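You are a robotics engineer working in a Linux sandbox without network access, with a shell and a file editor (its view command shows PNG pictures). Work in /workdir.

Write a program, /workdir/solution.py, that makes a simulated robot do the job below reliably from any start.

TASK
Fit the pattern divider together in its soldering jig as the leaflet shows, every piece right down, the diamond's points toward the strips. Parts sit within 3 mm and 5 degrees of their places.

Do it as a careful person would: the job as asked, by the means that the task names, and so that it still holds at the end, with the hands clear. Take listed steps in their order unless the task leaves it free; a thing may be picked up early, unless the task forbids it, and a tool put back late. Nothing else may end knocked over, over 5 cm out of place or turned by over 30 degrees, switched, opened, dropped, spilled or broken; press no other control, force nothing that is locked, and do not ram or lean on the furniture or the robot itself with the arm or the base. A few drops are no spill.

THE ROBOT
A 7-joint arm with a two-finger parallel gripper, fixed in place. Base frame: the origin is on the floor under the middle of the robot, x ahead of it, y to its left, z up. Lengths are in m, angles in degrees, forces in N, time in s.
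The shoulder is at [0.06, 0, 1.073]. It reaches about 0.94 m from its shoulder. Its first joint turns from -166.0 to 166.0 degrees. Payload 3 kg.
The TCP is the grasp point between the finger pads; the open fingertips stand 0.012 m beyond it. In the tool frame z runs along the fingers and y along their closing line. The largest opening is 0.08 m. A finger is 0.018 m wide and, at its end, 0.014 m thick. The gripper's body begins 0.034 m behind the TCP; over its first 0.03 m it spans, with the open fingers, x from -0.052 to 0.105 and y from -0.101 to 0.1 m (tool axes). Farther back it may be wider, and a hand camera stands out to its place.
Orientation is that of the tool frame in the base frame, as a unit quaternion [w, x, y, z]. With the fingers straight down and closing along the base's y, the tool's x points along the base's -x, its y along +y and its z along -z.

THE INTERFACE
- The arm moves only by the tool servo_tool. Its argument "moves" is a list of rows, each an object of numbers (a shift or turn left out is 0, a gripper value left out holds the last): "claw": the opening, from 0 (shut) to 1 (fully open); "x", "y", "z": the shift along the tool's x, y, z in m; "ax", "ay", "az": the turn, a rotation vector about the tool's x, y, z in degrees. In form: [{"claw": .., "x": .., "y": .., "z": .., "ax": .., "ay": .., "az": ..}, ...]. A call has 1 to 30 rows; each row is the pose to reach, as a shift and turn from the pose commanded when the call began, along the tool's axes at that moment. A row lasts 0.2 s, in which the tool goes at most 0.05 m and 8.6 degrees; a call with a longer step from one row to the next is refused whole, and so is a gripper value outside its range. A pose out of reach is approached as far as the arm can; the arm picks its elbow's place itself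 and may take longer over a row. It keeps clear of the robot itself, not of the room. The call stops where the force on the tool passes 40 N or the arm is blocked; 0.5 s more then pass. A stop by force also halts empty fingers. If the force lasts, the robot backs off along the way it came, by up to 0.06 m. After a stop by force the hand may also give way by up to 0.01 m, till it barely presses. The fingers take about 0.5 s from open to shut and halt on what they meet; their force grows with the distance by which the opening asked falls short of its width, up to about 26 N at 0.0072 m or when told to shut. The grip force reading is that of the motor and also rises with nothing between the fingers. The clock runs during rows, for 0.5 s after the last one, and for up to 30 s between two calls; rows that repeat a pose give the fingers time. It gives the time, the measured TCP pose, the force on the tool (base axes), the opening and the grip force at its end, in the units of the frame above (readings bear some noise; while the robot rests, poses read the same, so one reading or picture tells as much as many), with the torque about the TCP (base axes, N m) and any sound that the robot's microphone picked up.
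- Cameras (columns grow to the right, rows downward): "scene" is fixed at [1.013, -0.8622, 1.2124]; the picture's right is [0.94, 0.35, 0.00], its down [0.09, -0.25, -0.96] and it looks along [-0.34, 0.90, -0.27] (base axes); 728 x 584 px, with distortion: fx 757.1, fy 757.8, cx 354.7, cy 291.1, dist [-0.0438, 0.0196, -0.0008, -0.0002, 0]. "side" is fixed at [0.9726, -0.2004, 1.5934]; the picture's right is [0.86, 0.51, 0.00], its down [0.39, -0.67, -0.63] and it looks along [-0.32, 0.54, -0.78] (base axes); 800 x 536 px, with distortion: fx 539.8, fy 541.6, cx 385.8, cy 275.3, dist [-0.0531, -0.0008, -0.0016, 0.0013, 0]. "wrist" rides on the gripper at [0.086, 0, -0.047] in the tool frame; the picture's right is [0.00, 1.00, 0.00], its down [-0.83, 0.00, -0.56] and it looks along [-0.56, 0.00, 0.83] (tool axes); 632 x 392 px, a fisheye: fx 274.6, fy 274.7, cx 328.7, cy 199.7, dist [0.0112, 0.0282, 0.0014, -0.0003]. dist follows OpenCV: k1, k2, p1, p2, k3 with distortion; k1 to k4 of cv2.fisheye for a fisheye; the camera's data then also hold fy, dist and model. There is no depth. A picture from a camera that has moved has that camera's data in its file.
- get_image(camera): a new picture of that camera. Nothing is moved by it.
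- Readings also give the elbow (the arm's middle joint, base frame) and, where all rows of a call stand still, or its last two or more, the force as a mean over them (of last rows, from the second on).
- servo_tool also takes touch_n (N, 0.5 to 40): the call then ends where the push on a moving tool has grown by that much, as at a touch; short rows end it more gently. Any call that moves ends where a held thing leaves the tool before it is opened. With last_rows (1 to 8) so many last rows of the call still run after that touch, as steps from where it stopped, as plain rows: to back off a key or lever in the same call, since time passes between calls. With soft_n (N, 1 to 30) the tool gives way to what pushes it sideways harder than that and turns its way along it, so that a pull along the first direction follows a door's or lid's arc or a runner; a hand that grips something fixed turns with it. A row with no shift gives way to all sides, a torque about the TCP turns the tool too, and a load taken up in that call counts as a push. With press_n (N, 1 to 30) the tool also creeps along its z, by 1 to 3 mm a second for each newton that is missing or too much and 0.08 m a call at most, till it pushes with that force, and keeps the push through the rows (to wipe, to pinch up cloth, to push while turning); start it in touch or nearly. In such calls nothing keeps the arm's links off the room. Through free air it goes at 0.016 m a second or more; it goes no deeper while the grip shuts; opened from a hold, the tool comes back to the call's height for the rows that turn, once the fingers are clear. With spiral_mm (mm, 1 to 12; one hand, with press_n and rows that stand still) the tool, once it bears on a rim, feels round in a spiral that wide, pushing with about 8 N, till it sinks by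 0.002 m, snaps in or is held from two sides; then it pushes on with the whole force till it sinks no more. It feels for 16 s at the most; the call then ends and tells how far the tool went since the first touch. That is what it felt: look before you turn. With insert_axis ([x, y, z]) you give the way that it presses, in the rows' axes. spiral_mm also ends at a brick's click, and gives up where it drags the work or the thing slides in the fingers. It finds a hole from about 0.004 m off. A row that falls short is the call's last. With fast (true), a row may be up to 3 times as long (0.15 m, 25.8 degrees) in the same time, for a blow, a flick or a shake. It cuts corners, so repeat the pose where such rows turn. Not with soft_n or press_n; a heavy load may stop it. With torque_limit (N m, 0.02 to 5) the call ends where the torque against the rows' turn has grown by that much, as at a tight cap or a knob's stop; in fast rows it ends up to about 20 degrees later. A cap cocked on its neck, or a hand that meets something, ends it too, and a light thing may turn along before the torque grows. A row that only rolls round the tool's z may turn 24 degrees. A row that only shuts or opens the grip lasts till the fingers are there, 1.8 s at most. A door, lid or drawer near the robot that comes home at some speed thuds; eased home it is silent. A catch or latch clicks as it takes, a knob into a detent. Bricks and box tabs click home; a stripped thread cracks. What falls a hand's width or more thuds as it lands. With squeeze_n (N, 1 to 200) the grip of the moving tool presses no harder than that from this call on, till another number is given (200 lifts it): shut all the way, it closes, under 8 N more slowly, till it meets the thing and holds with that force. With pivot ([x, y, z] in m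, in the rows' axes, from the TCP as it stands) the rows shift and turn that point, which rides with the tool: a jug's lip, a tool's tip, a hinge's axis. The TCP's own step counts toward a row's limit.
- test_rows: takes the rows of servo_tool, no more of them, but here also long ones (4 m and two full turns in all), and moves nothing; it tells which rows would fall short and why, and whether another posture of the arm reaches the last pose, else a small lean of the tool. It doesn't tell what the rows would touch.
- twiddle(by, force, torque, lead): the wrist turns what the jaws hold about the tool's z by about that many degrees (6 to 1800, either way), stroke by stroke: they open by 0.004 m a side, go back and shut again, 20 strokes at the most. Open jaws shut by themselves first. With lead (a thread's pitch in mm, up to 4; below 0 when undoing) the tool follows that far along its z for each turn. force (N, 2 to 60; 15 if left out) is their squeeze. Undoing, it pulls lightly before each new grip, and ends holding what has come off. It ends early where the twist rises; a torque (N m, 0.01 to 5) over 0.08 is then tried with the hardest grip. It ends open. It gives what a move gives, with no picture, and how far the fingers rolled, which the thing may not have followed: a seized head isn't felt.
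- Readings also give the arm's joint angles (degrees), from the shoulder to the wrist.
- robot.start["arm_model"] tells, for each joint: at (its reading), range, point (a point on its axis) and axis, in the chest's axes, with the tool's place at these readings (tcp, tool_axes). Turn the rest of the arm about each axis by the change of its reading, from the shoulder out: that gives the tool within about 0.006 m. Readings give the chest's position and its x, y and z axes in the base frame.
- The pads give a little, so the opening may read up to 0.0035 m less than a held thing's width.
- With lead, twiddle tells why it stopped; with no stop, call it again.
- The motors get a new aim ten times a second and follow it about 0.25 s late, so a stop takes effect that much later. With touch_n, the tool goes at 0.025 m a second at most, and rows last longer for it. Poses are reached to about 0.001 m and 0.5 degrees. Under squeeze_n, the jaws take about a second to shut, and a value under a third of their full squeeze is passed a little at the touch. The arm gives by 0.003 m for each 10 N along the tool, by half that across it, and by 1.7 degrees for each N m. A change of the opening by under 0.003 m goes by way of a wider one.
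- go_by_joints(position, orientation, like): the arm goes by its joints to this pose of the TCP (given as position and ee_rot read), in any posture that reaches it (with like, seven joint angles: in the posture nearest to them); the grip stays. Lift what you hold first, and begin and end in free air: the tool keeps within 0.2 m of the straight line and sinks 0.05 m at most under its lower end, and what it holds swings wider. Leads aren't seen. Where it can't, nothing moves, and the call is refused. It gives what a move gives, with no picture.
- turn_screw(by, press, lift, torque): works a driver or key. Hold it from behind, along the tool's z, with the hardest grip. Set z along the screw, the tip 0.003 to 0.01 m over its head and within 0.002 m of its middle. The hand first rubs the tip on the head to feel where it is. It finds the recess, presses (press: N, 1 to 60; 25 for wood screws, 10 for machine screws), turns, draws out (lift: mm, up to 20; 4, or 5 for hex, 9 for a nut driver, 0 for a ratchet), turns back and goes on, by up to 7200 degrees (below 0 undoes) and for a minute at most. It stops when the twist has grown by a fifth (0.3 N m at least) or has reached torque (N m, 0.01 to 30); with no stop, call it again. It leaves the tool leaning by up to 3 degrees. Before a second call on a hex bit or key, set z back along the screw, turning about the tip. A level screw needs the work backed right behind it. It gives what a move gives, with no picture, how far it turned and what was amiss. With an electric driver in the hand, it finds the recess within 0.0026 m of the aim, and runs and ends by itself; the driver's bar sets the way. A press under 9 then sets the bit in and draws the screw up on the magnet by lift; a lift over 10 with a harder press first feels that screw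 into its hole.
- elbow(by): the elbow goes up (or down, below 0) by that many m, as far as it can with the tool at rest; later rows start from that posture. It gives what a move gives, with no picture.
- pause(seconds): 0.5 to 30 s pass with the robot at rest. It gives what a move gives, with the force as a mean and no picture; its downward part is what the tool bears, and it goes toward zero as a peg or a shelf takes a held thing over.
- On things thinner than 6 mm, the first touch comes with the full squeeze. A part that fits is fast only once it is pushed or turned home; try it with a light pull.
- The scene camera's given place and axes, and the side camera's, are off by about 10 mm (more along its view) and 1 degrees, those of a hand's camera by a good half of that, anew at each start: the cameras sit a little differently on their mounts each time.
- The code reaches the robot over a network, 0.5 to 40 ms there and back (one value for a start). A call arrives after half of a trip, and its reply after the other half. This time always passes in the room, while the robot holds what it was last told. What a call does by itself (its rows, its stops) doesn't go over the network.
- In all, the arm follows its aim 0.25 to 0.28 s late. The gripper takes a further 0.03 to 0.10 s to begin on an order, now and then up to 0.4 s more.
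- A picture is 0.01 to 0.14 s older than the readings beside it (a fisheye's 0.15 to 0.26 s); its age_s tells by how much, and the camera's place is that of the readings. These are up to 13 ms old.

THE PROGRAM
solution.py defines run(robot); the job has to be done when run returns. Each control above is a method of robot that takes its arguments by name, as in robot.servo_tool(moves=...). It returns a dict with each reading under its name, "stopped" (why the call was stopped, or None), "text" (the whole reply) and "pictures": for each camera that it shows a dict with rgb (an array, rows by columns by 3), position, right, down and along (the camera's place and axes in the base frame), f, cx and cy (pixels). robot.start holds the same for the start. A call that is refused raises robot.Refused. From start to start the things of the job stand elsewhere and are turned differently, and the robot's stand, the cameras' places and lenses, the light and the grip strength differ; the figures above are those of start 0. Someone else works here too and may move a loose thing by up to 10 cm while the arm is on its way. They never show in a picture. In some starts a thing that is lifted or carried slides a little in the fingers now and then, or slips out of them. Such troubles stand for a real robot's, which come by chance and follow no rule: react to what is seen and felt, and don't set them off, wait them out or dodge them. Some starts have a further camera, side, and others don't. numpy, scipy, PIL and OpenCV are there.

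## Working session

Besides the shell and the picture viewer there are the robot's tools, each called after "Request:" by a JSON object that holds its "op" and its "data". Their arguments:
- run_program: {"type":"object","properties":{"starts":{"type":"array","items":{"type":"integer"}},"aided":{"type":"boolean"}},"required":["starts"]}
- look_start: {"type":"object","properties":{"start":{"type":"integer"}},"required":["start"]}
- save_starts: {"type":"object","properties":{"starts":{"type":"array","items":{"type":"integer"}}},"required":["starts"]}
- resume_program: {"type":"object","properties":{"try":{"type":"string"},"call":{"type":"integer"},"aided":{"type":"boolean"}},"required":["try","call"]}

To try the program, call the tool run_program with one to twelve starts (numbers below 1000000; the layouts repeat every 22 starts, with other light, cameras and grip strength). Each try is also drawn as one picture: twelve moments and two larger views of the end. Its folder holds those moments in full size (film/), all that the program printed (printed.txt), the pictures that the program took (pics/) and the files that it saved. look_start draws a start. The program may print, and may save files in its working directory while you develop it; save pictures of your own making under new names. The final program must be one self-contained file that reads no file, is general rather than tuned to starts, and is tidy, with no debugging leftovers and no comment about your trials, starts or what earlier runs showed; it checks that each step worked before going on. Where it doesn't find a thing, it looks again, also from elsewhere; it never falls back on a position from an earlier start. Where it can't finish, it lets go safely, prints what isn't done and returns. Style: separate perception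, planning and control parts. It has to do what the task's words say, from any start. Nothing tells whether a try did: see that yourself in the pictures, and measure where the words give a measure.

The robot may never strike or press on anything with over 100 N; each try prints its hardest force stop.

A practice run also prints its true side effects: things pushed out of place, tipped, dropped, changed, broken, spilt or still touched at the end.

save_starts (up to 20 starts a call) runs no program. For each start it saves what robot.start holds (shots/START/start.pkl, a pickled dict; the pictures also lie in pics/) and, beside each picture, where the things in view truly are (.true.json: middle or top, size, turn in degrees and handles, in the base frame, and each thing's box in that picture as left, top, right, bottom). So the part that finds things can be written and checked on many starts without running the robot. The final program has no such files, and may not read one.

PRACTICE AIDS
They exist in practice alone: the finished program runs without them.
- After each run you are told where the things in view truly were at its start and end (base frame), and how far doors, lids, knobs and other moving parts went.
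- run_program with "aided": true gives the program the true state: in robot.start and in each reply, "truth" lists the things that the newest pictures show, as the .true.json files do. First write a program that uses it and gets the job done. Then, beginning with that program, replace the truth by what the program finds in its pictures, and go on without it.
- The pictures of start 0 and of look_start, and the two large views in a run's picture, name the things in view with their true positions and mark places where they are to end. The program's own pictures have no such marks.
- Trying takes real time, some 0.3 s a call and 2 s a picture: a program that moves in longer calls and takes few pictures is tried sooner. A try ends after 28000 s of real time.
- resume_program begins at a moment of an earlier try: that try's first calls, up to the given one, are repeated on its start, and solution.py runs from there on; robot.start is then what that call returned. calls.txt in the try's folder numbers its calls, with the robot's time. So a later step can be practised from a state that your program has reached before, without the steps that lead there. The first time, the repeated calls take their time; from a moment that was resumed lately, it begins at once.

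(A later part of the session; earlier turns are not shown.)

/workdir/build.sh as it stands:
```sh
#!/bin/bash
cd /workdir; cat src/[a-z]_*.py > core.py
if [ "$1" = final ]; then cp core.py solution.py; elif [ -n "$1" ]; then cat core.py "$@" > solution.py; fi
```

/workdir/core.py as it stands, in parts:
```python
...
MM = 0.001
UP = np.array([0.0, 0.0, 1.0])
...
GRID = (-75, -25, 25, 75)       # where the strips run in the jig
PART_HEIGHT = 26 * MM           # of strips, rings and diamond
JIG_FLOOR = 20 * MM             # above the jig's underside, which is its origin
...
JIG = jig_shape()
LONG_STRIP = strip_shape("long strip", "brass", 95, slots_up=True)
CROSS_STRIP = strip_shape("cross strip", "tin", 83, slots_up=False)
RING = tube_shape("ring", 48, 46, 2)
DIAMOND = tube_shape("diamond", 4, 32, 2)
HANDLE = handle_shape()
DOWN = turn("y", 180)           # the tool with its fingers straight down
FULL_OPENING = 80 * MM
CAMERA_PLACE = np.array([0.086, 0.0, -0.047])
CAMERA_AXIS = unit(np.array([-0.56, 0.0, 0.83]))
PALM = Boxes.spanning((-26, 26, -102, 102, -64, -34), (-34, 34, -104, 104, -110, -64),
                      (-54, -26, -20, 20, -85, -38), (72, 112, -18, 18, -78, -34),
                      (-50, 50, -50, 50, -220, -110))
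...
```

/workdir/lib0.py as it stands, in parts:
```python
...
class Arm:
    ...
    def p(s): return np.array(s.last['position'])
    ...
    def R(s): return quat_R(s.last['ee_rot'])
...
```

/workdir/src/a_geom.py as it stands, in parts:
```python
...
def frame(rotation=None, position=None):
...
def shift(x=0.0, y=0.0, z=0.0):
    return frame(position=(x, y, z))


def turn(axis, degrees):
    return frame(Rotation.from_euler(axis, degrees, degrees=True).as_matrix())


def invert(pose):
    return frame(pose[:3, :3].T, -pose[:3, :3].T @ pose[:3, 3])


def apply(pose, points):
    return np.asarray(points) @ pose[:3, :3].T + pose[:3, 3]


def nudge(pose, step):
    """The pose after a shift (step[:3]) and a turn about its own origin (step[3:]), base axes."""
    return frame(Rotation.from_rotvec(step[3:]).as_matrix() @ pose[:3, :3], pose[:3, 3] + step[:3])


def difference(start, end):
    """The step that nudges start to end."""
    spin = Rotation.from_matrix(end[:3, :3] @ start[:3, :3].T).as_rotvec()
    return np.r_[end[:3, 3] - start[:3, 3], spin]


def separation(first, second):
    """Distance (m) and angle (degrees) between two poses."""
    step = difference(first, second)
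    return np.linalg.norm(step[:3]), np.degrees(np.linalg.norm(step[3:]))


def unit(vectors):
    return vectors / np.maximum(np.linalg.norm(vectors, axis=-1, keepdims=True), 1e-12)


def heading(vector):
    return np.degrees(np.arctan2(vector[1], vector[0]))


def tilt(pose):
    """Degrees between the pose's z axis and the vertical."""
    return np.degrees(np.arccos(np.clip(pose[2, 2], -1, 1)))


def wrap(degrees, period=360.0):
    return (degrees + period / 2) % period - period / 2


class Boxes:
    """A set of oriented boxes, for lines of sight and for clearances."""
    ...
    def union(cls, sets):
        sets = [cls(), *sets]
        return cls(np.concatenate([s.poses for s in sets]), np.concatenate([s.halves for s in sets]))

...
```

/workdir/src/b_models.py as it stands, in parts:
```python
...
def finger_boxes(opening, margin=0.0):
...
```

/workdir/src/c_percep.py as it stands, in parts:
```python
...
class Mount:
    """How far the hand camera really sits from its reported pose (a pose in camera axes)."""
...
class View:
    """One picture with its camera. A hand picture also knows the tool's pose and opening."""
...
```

View /workdir/v/a.png

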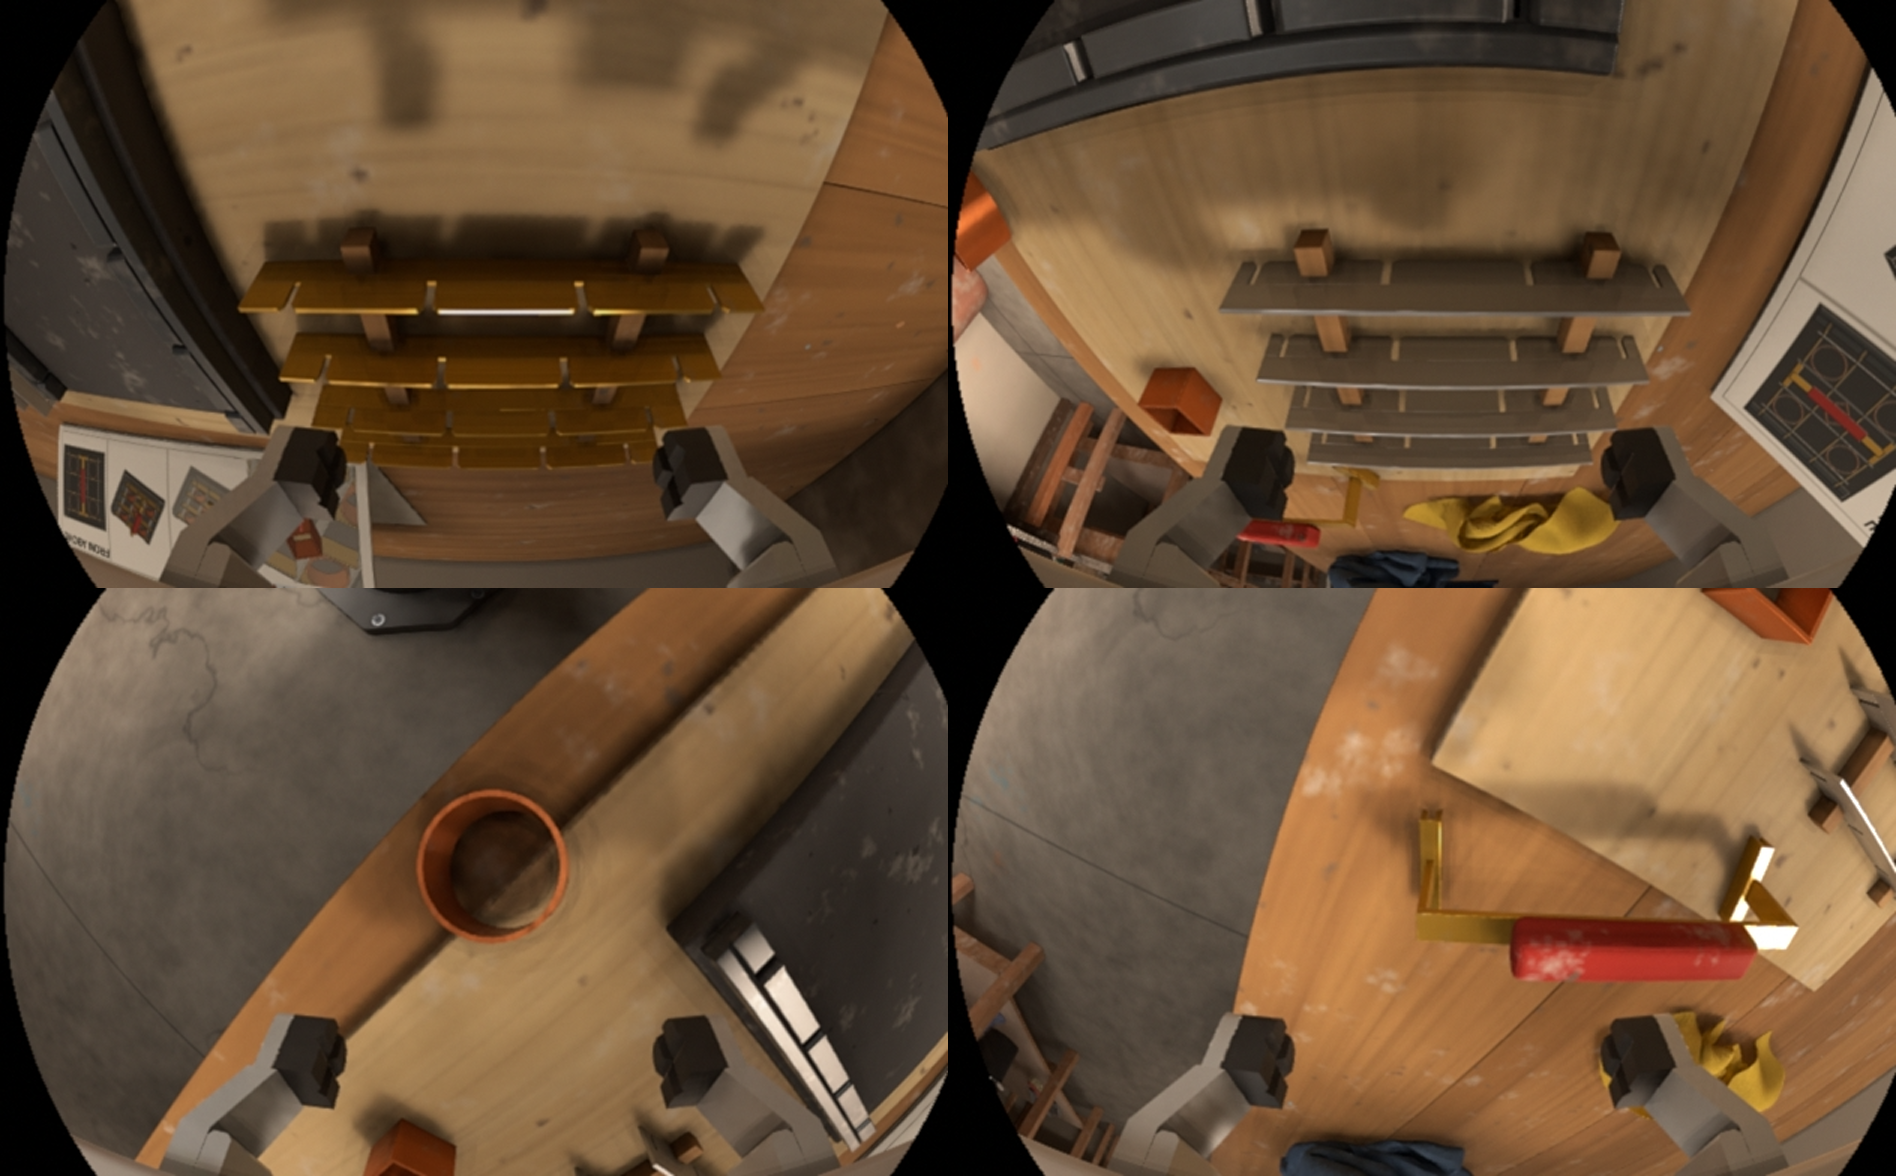

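```bash
cd /workdir && cat > src/e_plan.py <<'E'


# =============================================================================================
# Planning
# =============================================================================================

ARM_SPAN = 0.719                # from the shoulder to the wrist's centre, stretched out
ROLL_RANGE = (-200.0, 110.0)    # the part of the last joint's range that is used


def stance(yaw, pitch=0.0, roll=0.0):
    """The tool pointing down, its camera on the side opposite to yaw, then leaned."""
    return turn("z", yaw) @ DOWN @ turn("y", pitch) @ turn("x", roll)


def split_stance(pose):
    """A tool's orientation as a lean (a level rotation vector) after a yaw in degrees."""
    axis = np.cross(-UP, pose[:3, 2])
    lean = unit(axis) * np.arctan2(np.linalg.norm(axis), -pose[2, 2])
    level = Rotation.from_rotvec(-lean).as_matrix() @ pose[:3, :3]
    return lean, heading(-level[:, 0])


class Reach:
    """What the arm can reach, and how it gets from one pose to another."""

    def __init__(self, start):
        joint = np.array(start["arm_model"]["point"][1])
        self.shoulder = np.array(start["chest position"]) + joint @ np.array(start["chest axes"])

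    def wrist(self, tool):
        """The wrist's centre, from the shoulder."""
        way = tool[:3, 2]
        flange = tool[:3, 3] - 0.207 * way - self.shoulder
        return flange - 0.088 * unit(flange - (flange @ way) * way)

    def spare(self, tool):
        return ARM_SPAN - np.linalg.norm(self.wrist(tool))

    def bearing(self, point):
        return heading(point - self.shoulder)

    def roll(self, tool):
        """About where the last joint stands at this pose."""
        middle = np.mean(ROLL_RANGE)
        return middle + wrap(heading(self.wrist(tool)) - split_stance(tool)[1] - middle)

    def allows(self, tool, spare=0.012):
        return self.spare(tool) > spare and ROLL_RANGE[0] < self.roll(tool) < ROLL_RANGE[1]

    def path(self, start, end, stride=0.04):
        """Poses along the straight way, turning in the sense that the last joint allows."""
        (first_lean, first_yaw), (last_lean, last_yaw) = split_stance(start), split_stance(end)
        swing = wrap(heading(self.wrist(end)) - heading(self.wrist(start))) - self.roll(end) + self.roll(start)
        swing += wrap(last_yaw - first_yaw - swing)
        angle = np.hypot(swing, np.degrees(np.linalg.norm(last_lean - first_lean)))
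        count = int(max(np.linalg.norm(end[:3, 3] - start[:3, 3]) / stride, angle / 7.5)) + 1
        poses = []
        for share in np.arange(1, count + 1) / count:
            lean = Rotation.from_rotvec(first_lean + share * (last_lean - first_lean)).as_matrix()
            place = start[:3, 3] + share * (end[:3, 3] - start[:3, 3])
            poses.append(frame(lean, place) @ stance(first_yaw + share * swing))
        return poses


def raised(pose, height):
    return shift(z=height) @ pose


def seats(shape):
    """The places of a kind of part in the jig, each as the part's pose in the jig's frame."""
    level = JIG_FLOOR + PART_HEIGHT / 2
    if shape is LONG_STRIP:
        return [shift(0, g * MM, level) for g in GRID]
    if shape is CROSS_STRIP:
        return [shift(g * MM, 0, level) @ turn("z", 90) for g in GRID]
    if shape is RING:
        return [shift(x * MM, y * MM, level) for x in (-50, 50) for y in (-50, 50)]
    if shape is DIAMOND:
        return [shift(z=level) @ turn("z", 45)]
    return [shift(z=JIG_FLOOR + PART_HEIGHT + 23 * MM) @ turn("z", 90)]


@dataclass
class Grasp:
    hold: np.ndarray            # the tool in the frame of the hanging part
    roll: float                 # the tool's further lean while it takes the part, in degrees
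    width: float
    opening: float
    cost: float

    def tool(self, part_pose):
        return part_pose @ self.hold @ turn("x", self.roll)


def grasps(shape):
    """The ways to hold a part, the plainest first."""
    found = []
    if shape in (RING, DIAMOND):
        width, step = (46 * MM, 15) if shape is RING else (32 * MM, 90)
        for yaw, gap in itertools.product(range(0, 360, step), (14, 8)):
            hold = shift(z=(13 + 12 - 10) * MM) @ stance(yaw)
            found.append(Grasp(hold, 0.0, width, width + gap * MM, (14 - gap) / 4))
        return sorted(found, key=lambda grasp: grasp.cost)
    if shape is HANDLE:
        width, top, places, rolls = 16 * MM, 31, (0, -14, 14, -28, 28), range(-20, 21, 4)
    else:
        width, top, places, rolls = 2 * MM, 13, (0, -10, 10, -36, 36, -50, 50), range(-8, 9, 2)
    for yaw, place, pitch, roll in itertools.product((0, 180), places, range(-40, 41, 8), rolls):
        lowest = 12 * np.cos(np.radians(pitch)) + 9 * abs(np.sin(np.radians(pitch)))
        depth = 14 if shape is not HANDLE and abs(place) > 30 else 18 + abs(pitch) / 10
        hold = shift(place * MM, 0, (top - depth + lowest) * MM) @ stance(yaw, pitch)
        cost = abs(place) / 10 + abs(pitch) / 10 + abs(roll) / 2
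        found.append(Grasp(hold, roll, width, width + 16 * MM, cost))
    return sorted(found, key=lambda grasp: grasp.cost)


def clearance(tool, opening, obstacles, limit=0.01):
    """How near the hand comes to obstacle points."""
    close = obstacles[np.linalg.norm(obstacles - tool[:3, 3], axis=1) < 0.24]
    if not len(close):
        return limit
    return Boxes.union([PALM, finger_boxes(opening)]).distance(apply(invert(tool), close), limit)
E
cat > src/f_control.py <<'E'


# =============================================================================================
# Control
# =============================================================================================

class Arm:
    """Moves the tool to poses in the base frame, and takes its pictures."""

    def __init__(self, robot):
        self.robot = robot
        self.reach = Reach(robot.start)
        self.mount = Mount()
        self.bias = np.zeros(3)         # of the position readings, against the camera's poses
        self.reply = robot.start

    @property
    def pose(self):
        w, x, y, z = self.reply["ee_rot"]
        return frame(Rotation.from_quat([x, y, z, w]).as_matrix(), self.reply["position"] - self.bias)

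    @property
    def opening(self):
        return self.reply["grip_width"]

    @property
    def force(self):
        return np.array(self.reply.get("mean force", self.reply["ft_force"]))

    def rows(self, poses, opening=None):
        rows = []
        for local in invert(self.pose) @ np.array(poses):
            spin = Rotation.from_matrix(local[:3, :3]).as_rotvec(degrees=True)
            rows.append(dict(zip(("x", "y", "z", "ax", "ay", "az"), map(float, (*local[:3, 3], *spin)))))
            if opening is not None:
                rows[-1]["claw"] = float(np.clip(opening / FULL_OPENING, 0, 1))
        return rows

    def follow(self, poses, opening=None, rest=0, **options):
        """Run through the poses and rest some rows at the last. Returns why it stopped, or None."""
        while poses:
            batch, poses = poses[:20], poses[20:]
            batch += [] if poses else batch[-1:] * rest
            self.reply = self.robot.servo_tool(moves=self.rows(batch, opening), **options)
            if self.reply["stopped"]:
                break
        return self.reply["stopped"]

    def move(self, goal, stride=0.04, **options):
        return self.follow(self.reach.path(self.pose, goal, stride), **options)

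    def settle(self, goal, tolerance=0.3 * MM, tries=3):
        """Take out what is left of the way to a near goal."""
        for _ in range(tries):
            distance, angle = separation(self.pose, goal)
            if distance < tolerance and angle < 0.3:
                break
            self.move(goal, stride=4 * MM, rest=1)

    def grip(self, opening):
        self.reply = self.robot.servo_tool(moves=[{"claw": float(opening / FULL_OPENING)}] * 3)

    def pause(self, seconds=0.6):
        self.reply = self.robot.pause(seconds=seconds)

    def look(self):
        self.pause()
        picture = self.robot.get_image(camera="wrist")["pictures"]["wrist"]
        return View(picture, self.mount, self.pose, self.opening)
E
cat > x1.py <<'E'

import pickle
SH={'soldering jig':JIG,'long brass strip':LONG_STRIP,'tinned cross strip':CROSS_STRIP,'copper ring':RING,'copper diamond':DIAMOND,'bridge handle':HANDLE}
np.set_printoptions(suppress=True,linewidth=170,precision=1)
class Spy:
    def __init__(s,r): s.r=r; s.start=r.start; s.Refused=r.Refused; s.log=[]; s.label=''; s.f=open('log.txt','w')
    def __getattr__(s,n):
        def call(**k):
            o=getattr(s.r,n)(**k); s.log.append((s.label,n,k,o)); return o
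        return call
    def say(s,*a): print(len(s.log),*a,file=s.f,flush=True)
def tpose(t,board):
    sh=SH[t['name']]; P=shift(*t['centre'])@turn('z',t['yaw']+(90 if sh is HANDLE else 0))
    if sh is JIG: P=P@shift(z=-0.016)
    if t['tilt']>5 and sh in(RING,DIAMOND):
        B=shift(*board['centre'])@turn('z',board['yaw']); l=apply(invert(B),P[:3,3])
        out=B[:3,0]*np.sign(l[0]) if abs(l[0])-.37>abs(l[1])-.16 else B[:3,1]*np.sign(l[1])
        P=nudge(P,np.r_[0,0,0,np.cross(UP,out)*np.radians(t['tilt'])])
    return P
def run(robot):
    robot=Spy(robot); say=robot.say; arm=Arm(robot); R=arm.reach
    T=robot.start['truth']; board=[t for t in T if t['name']=='divider board'][0]
    def truth():
        return robot.get_image(camera='scene')['truth']
    def brief(T,sh,near):
        L=[t for t in T if SH.get(t['name']) is sh]
        if not L: return None
        t=min(L,key=lambda t:np.linalg.norm(np.array(t['centre'])-near)); return t
    def travel(goal,**k):
        top=max(0.89,goal[2,3]); p=arm.pose
        if p[2,3]<0.885: arm.move(raised(p,0.89-p[2,3]))
        return arm.move(raised(goal,top-goal[2,3]),**k) or arm.move(goal,stride=.02,rest=1)
    def err(goal):
        d=difference(goal,arm.pose); return d[:3]*1000,np.degrees(d[3:])
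    J=tpose([t for t in T if t['name']=='soldering jig'][0],board)
    az=R.bearing(J[:3,3])
    def overview():
        S=stance(az,18); S[:3,3]=J[:3,3]-0.04*turn('z',az)[:3,0]-S[:3,:3]@(CAMERA_PLACE+CAMERA_AXIS*.36)
        travel(S,opening=.08); arm.look(); return robot.log[-1][3]['truth']
    try:
      for sh in (LONG_STRIP,CROSS_STRIP,RING,DIAMOND,HANDLE):
        for seat in seats(sh):
            robot.label='overview'; T=overview()
            J=tpose([t for t in T if t['name']=='soldering jig'][0],board)
            loose=[t for t in T if SH.get(t['name']) is sh and np.abs(apply(invert(J),t['centre'])[:2]).max()>.11]
            if not loose: say('none loose',sh.name); break
            t=min(loose,key=lambda t:np.hypot(*t['centre'][:2])); P=tpose(t,board)
            obs=np.concatenate([apply(tpose(u,board),SH[u['name']].skin) for u in T if u['name'] in SH and u is not t])
            best=None
            for g in grasps(sh):
                if best and g.cost>best[0]: break
                tool=g.tool(P)
                if not(R.allows(tool) and R.allows(raised(tool,.1))) or clearance(tool,g.opening,obs)<.002: continue
                for sym in range(0,360,{RING:15,DIAMOND:90}.get(sh,180)):
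                    put=J@seat@turn('z',sym)@g.hold
                    if not R.allows(put,.03): continue
                    c=g.cost+abs(R.roll(tool)+30)/200+abs(R.roll(put)+30)/200+abs(tool[2,1])*8
                    if (best is None or c<best[0]) and (sh in(RING,DIAMOND) or clearance(put,g.width+.01,obs)>.001): best=(c,g,put,J@seat@turn('z',sym))
            if not best: say('no grasp',t); continue
            c,g,put,goal=best; tool=g.tool(P)
            say('==',sh.name,t['centre'],t['tilt'],'cost',round(c,2),'hold',g.hold[:3,3]*1000,'pitch',round(tilt(g.hold@DOWN)),'roll',g.roll,'spare',round(R.spare(tool)*1000),'j7',round(R.roll(tool)),round(R.roll(put)))
            robot.label='pre'; s=travel(tool@shift(z=-.06) if sh in(RING,DIAMOND) else raised(tool,.06),opening=g.opening); arm.look()
            say('pre',s,arm.reply['joint angles'])
            robot.label='down'; s=arm.move(tool@shift(z=-.022),stride=.015); arm.settle(tool@shift(z=-.02)); s=arm.move(tool,stride=.005,touch_n=8); say('at',s,*err(tool)); arm.settle(tool,.5*MM); say('at',*err(tool))
            robot.label='grip'; arm.grip(0); say('grip',arm.opening,arm.reply['gripper_force'],arm.force,arm.reply['moment'])
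            arm.look()
            def inhand():
                u=brief(robot.log[-1][3]['truth'],sh,arm.pose[:3,3])
                if u: say('  inhand',robot.label,apply(invert(arm.pose),u['centre'])*1000,'tilt',u['tilt'],'yaw',u['yaw'],'w',arm.opening,arm.force,arm.reply['moment'],arm.reply['stopped'])
            inhand()
            robot.label='lift'; s=arm.move(raised(arm.pose,.03),stride=.01); s2=arm.move(raised(arm.pose,.07)); say('lift',s,s2); arm.look(); inhand()
            robot.label='hover'; h=.03 if sh is not HANDLE else .015
            s=travel(raised(put,h+.02)); say('carry',s); arm.look(); inhand()
            arm.move(raised(put,h+.005),stride=.005); say('near',*err(raised(put,h+.005)))
            h={LONG_STRIP:.014,CROSS_STRIP:.028,HANDLE:.01}.get(sh,.028)
            for dz in (h+.004,h+.002,h+.001,h):
                arm.move(raised(put,dz),stride=.004,rest=1); say('  step',*err(raised(put,dz)))
            robot.label='low'; arm.look(); inhand()
            robot.label='insert'; end=.0115 if sh in(RING,DIAMOND) else -.003
            s=arm.move(raised(put,end),stride=.002,touch_n=5); say('insert',s,*err(put),arm.force,arm.reply['moment'])
            arm.look(); inhand()
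            robot.label='release'; arm.grip(g.width+.01); arm.move(raised(arm.pose,.06),stride=.015); arm.look()
            u=brief(robot.log[-1][3]['truth'],sh,goal[:3,3]); say('  end',(np.array(u['centre'])-goal[:3,3])*1000,u['tilt'],u['yaw'])
      robot.label='overview'; overview()
    finally:
        pickle.dump(robot.log,open('log.pkl','wb'))
E
./build.sh x1.py && python -c "import solution"
```

```text
(no output)
```

Request:
{"op": "run_program", "data": {"starts": [0,1,2,3], "aided": true}}

```text
start 0: the program ran to its end; ended at 563 s after 558 calls; force stops 0; side effects: none; picture: runs/008_start0/film.png
truly, at the start (base frame, m): soldering jig middle [0.614, 0.395, 0.765], turned 136.0 degrees; long brass strip middle [0.548, 0.647, 0.762], turned -45.0 degrees; tinned cross strip middle [0.788, 0.315, 0.762], turned 45.0 degrees; copper ring middle [0.277, 0.505, 0.76], turned -54.0 degrees; long brass strip middle [0.518, 0.617, 0.762], turned -45.0 degrees; tinned cross strip middle [0.818, 0.285, 0.762], turned 45.0 degrees; copper ring middle [0.337, 0.43, 0.758], turned -25.0 degrees; long brass strip middle [0.489, 0.588, 0.762], turned -45.0 degrees; tinned cross strip middle [0.848, 0.255, 0.762], turned 45.0 degrees; copper ring middle [0.409, 0.352, 0.757], turned 54.0 degrees; long brass strip middle [0.459, 0.558, 0.762], turned -45.0 degrees; tinned cross strip middle [0.878, 0.226, 0.762], turned 45.0 degrees; copper ring middle [0.596, 0.183, 0.76], turned -167.0 degrees; copper diamond middle [0.742, 0.141, 0.762], turned -37.0 degrees; bridge handle middle [0.85, 0.064, 0.776], turned 162.0 degrees; divider board middle [0.636, 0.382, 0.75], turned -45.0 degrees
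truly, at the end (base frame, m): soldering jig middle [0.614, 0.395, 0.765], turned 136.0 degrees; long brass strip middle [0.562, 0.341, 0.782], turned -44.0 degrees; tinned cross strip middle [0.668, 0.343, 0.782], turned 46.0 degrees; copper ring middle [0.614, 0.464, 0.793], turned -32.0 degrees; long brass strip middle [0.597, 0.377, 0.782], turned -44.0 degrees; tinned cross strip middle [0.632, 0.377, 0.782], turned 46.0 degrees; copper ring middle [0.615, 0.326, 0.794], turned -3.0 degrees; long brass strip middle [0.632, 0.413, 0.782], turned -44.0 degrees; tinned cross strip middle [0.597, 0.412, 0.782], turned 46.0 degrees; copper ring middle [0.685, 0.396, 0.782], turned 76.0 degrees; long brass strip middle [0.667, 0.449, 0.782], turned -44.0 degrees; tinned cross strip middle [0.878, 0.226, 0.762], turned 45.0 degrees; copper ring middle [0.544, 0.395, 0.782], turned -132.0 degrees; copper diamond middle [0.613, 0.395, 0.782], turned -1.0 degrees; bridge handle middle [0.614, 0.393, 0.822], turned 136.0 degrees; divider board middle [0.637, 0.382, 0.75], turned -45.0 degrees

start 1: the program crashed; ended at 0 s after 0 calls; force stops 0; side effects: none; picture: runs/008_start1/film.png
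truly, at the start (base frame, m): soldering jig middle [0.573, 0.389, 0.765], turned -45.0 degrees; long brass strip middle [0.477, 0.647, 0.762], turned -45.0 degrees; tinned cross strip middle [0.718, 0.315, 0.762], turned 45.0 degrees; copper ring middle [0.221, 0.536, 0.762], turned 180.0 degrees; long brass strip middle [0.448, 0.617, 0.762], turned -45.0 degrees; tinned cross strip middle [0.747, 0.285, 0.762], turned 45.0 degrees; copper ring middle [0.322, 0.533, 0.762], turned 128.0 degrees; long brass strip middle [0.418, 0.588, 0.762], turned -45.0 degrees; tinned cross strip middle [0.777, 0.255, 0.762], turned 45.0 degrees; copper ring middle [0.351, 0.35, 0.759], turned 47.0 degrees; long brass strip middle [0.388, 0.558, 0.762], turned -45.0 degrees; tinned cross strip middle [0.807, 0.226, 0.762], turned 45.0 degrees; copper ring middle [0.535, 0.167, 0.759], turned 107.0 degrees; copper diamond middle [0.692, 0.083, 0.762], turned 140.0 degrees; bridge handle middle [0.819, 0.157, 0.78], turned -45.0 degrees
truly, at the end (base frame, m): soldering jig middle [0.573, 0.389, 0.765], turned -45.0 degrees; long brass strip middle [0.477, 0.647, 0.762], turned -45.0 degrees; tinned cross strip middle [0.718, 0.315, 0.762], turned 45.0 degrees; copper ring middle [0.221, 0.536, 0.762], turned 180.0 degrees; long brass strip middle [0.448, 0.617, 0.762], turned -45.0 degrees; tinned cross strip middle [0.747, 0.285, 0.762], turned 45.0 degrees; copper ring middle [0.322, 0.533, 0.762], turned 128.0 degrees; long brass strip middle [0.418, 0.588, 0.762], turned -45.0 degrees; tinned cross strip middle [0.777, 0.255, 0.762], turned 45.0 degrees; copper ring middle [0.351, 0.35, 0.759], turned 47.0 degrees; long brass strip middle [0.388, 0.558, 0.762], turned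 -45.0 degrees; tinned cross strip middle [0.807, 0.226, 0.762], turned 45.0 degrees; copper ring middle [0.535, 0.167, 0.759], turned 107.0 degrees; copper diamond middle [0.692, 0.083, 0.762], turned 140.0 degrees; bridge handle middle [0.819, 0.157, 0.78], turned -45.0 degrees
Traceback (most recent call last):
  File "solution.py", line 648, in run
    T=robot.start['truth']; board=[t for t in T if t['name']=='divider board'][0]
                                  ~~~~~~~~~~~~~~~~~~~~~~~~~~~~~~~~~~~~~~~~~~~~^^^
IndexError: list index out of range

start 2: the program crashed; ended at 0 s after 0 calls; force stops 0; side effects: none; picture: runs/008_start2/film.png
truly, at the start (base frame, m): soldering jig middle [0.608, 0.354, 0.765], turned -45.0 degrees; long brass strip middle [0.513, 0.612, 0.762], turned -45.0 degrees; tinned cross strip middle [0.753, 0.279, 0.762], turned 45.0 degrees; copper ring middle [0.273, 0.42, 0.758], turned -110.0 degrees; long brass strip middle [0.483, 0.582, 0.762], turned -45.0 degrees; tinned cross strip middle [0.783, 0.25, 0.762], turned 45.0 degrees; copper ring middle [0.393, 0.478, 0.762], turned -134.0 degrees; long brass strip middle [0.453, 0.552, 0.762], turned -45.0 degrees; tinned cross strip middle [0.812, 0.22, 0.762], turned 45.0 degrees; copper ring middle [0.399, 0.383, 0.762], turned -135.0 degrees; long brass strip middle [0.424, 0.523, 0.762], turned -45.0 degrees; tinned cross strip middle [0.842, 0.19, 0.762], turned 45.0 degrees; copper ring middle [0.535, 0.21, 0.762], turned 45.0 degrees; copper diamond middle [0.636, 0.057, 0.758], turned -103.0 degrees; bridge handle middle [0.767, 0.027, 0.776], turned -52.0 degrees
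truly, at the end (base frame, m): soldering jig middle [0.608, 0.354, 0.765], turned -45.0 degrees; long brass strip middle [0.513, 0.612, 0.762], turned -45.0 degrees; tinned cross strip middle [0.753, 0.279, 0.762], turned 45.0 degrees; copper ring middle [0.273, 0.42, 0.758], turned -110.0 degrees; long brass strip middle [0.483, 0.582, 0.762], turned -45.0 degrees; tinned cross strip middle [0.783, 0.25, 0.762], turned 45.0 degrees; copper ring middle [0.393, 0.478, 0.762], turned -134.0 degrees; long brass strip middle [0.453, 0.552, 0.762], turned -45.0 degrees; tinned cross strip middle [0.812, 0.22, 0.762], turned 45.0 degrees; copper ring middle [0.399, 0.383, 0.762], turned -135.0 degrees; long brass strip middle [0.424, 0.523, 0.762], turned -45.0 degrees; tinned cross strip middle [0.842, 0.19, 0.762], turned 45.0 degrees; copper ring middle [0.535, 0.21, 0.762], turned 45.0 degrees; copper diamond middle [0.636, 0.057, 0.758], turned -103.0 degrees; bridge handle middle [0.767, 0.027, 0.776], turned -52.0 degrees
Traceback (most recent call last):
  File "solution.py", line 648, in run
    T=robot.start['truth']; board=[t for t in T if t['name']=='divider board'][0]
                                  ~~~~~~~~~~~~~~~~~~~~~~~~~~~~~~~~~~~~~~~~~~~~^^^
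IndexError: list index out of range

start 3: the program ran to its end; ended at 594 s after 563 calls; force stops 0; side effects: none; picture: runs/008_start3/film.png
truly, at the start (base frame, m): soldering jig middle [0.608, 0.424, 0.765], turned -45.0 degrees; long brass strip middle [0.513, 0.682, 0.762], turned -45.0 degrees; tinned cross strip middle [0.753, 0.35, 0.762], turned 45.0 degrees; copper ring middle [0.32, 0.605, 0.762], turned -10.0 degrees; long brass strip middle [0.483, 0.653, 0.762], turned -45.0 degrees; tinned cross strip middle [0.783, 0.32, 0.762], turned 45.0 degrees; copper ring middle [0.378, 0.535, 0.762], turned 118.0 degrees; long brass strip middle [0.453, 0.623, 0.762], turned -45.0 degrees; tinned cross strip middle [0.812, 0.291, 0.762], turned 45.0 degrees; copper ring middle [0.403, 0.45, 0.762], turned 31.0 degrees; long brass strip middle [0.424, 0.593, 0.762], turned -45.0 degrees; tinned cross strip middle [0.842, 0.261, 0.762], turned 45.0 degrees; copper ring middle [0.626, 0.174, 0.762], turned -38.0 degrees; copper diamond middle [0.713, 0.122, 0.762], turned -14.0 degrees; bridge handle middle [0.832, 0.175, 0.78], turned -33.0 degrees; divider board middle [0.601, 0.417, 0.75], turned -45.0 degrees
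truly, at the end (base frame, m): soldering jig middle [0.609, 0.425, 0.765], turned -45.0 degrees; long brass strip middle [0.662, 0.478, 0.782], turned -45.0 degrees; tinned cross strip middle [0.556, 0.478, 0.782], turned 45.0 degrees; copper ring middle [0.68, 0.425, 0.782], turned -45.0 degrees; long brass strip middle [0.626, 0.443, 0.782], turned -45.0 degrees; tinned cross strip middle [0.591, 0.443, 0.782], turned 45.0 degrees; copper ring middle [0.607, 0.354, 0.782], turned 90.0 degrees; long brass strip middle [0.591, 0.407, 0.782], turned -45.0 degrees; tinned cross strip middle [0.626, 0.407, 0.782], turned 45.0 degrees; copper ring middle [0.538, 0.425, 0.782], turned 31.0 degrees; long brass strip middle [0.555, 0.372, 0.782], turned -45.0 degrees; tinned cross strip middle [0.843, 0.261, 0.762], turned 45.0 degrees; copper ring middle [0.609, 0.496, 0.782], turned -15.0 degrees; copper diamond middle [0.612, 0.421, 0.794], turned 10.0 degrees; bridge handle middle [0.609, 0.425, 0.817], turned -45.0 degrees; divider board middle [0.602, 0.418, 0.75], turned -45.0 degrees
```

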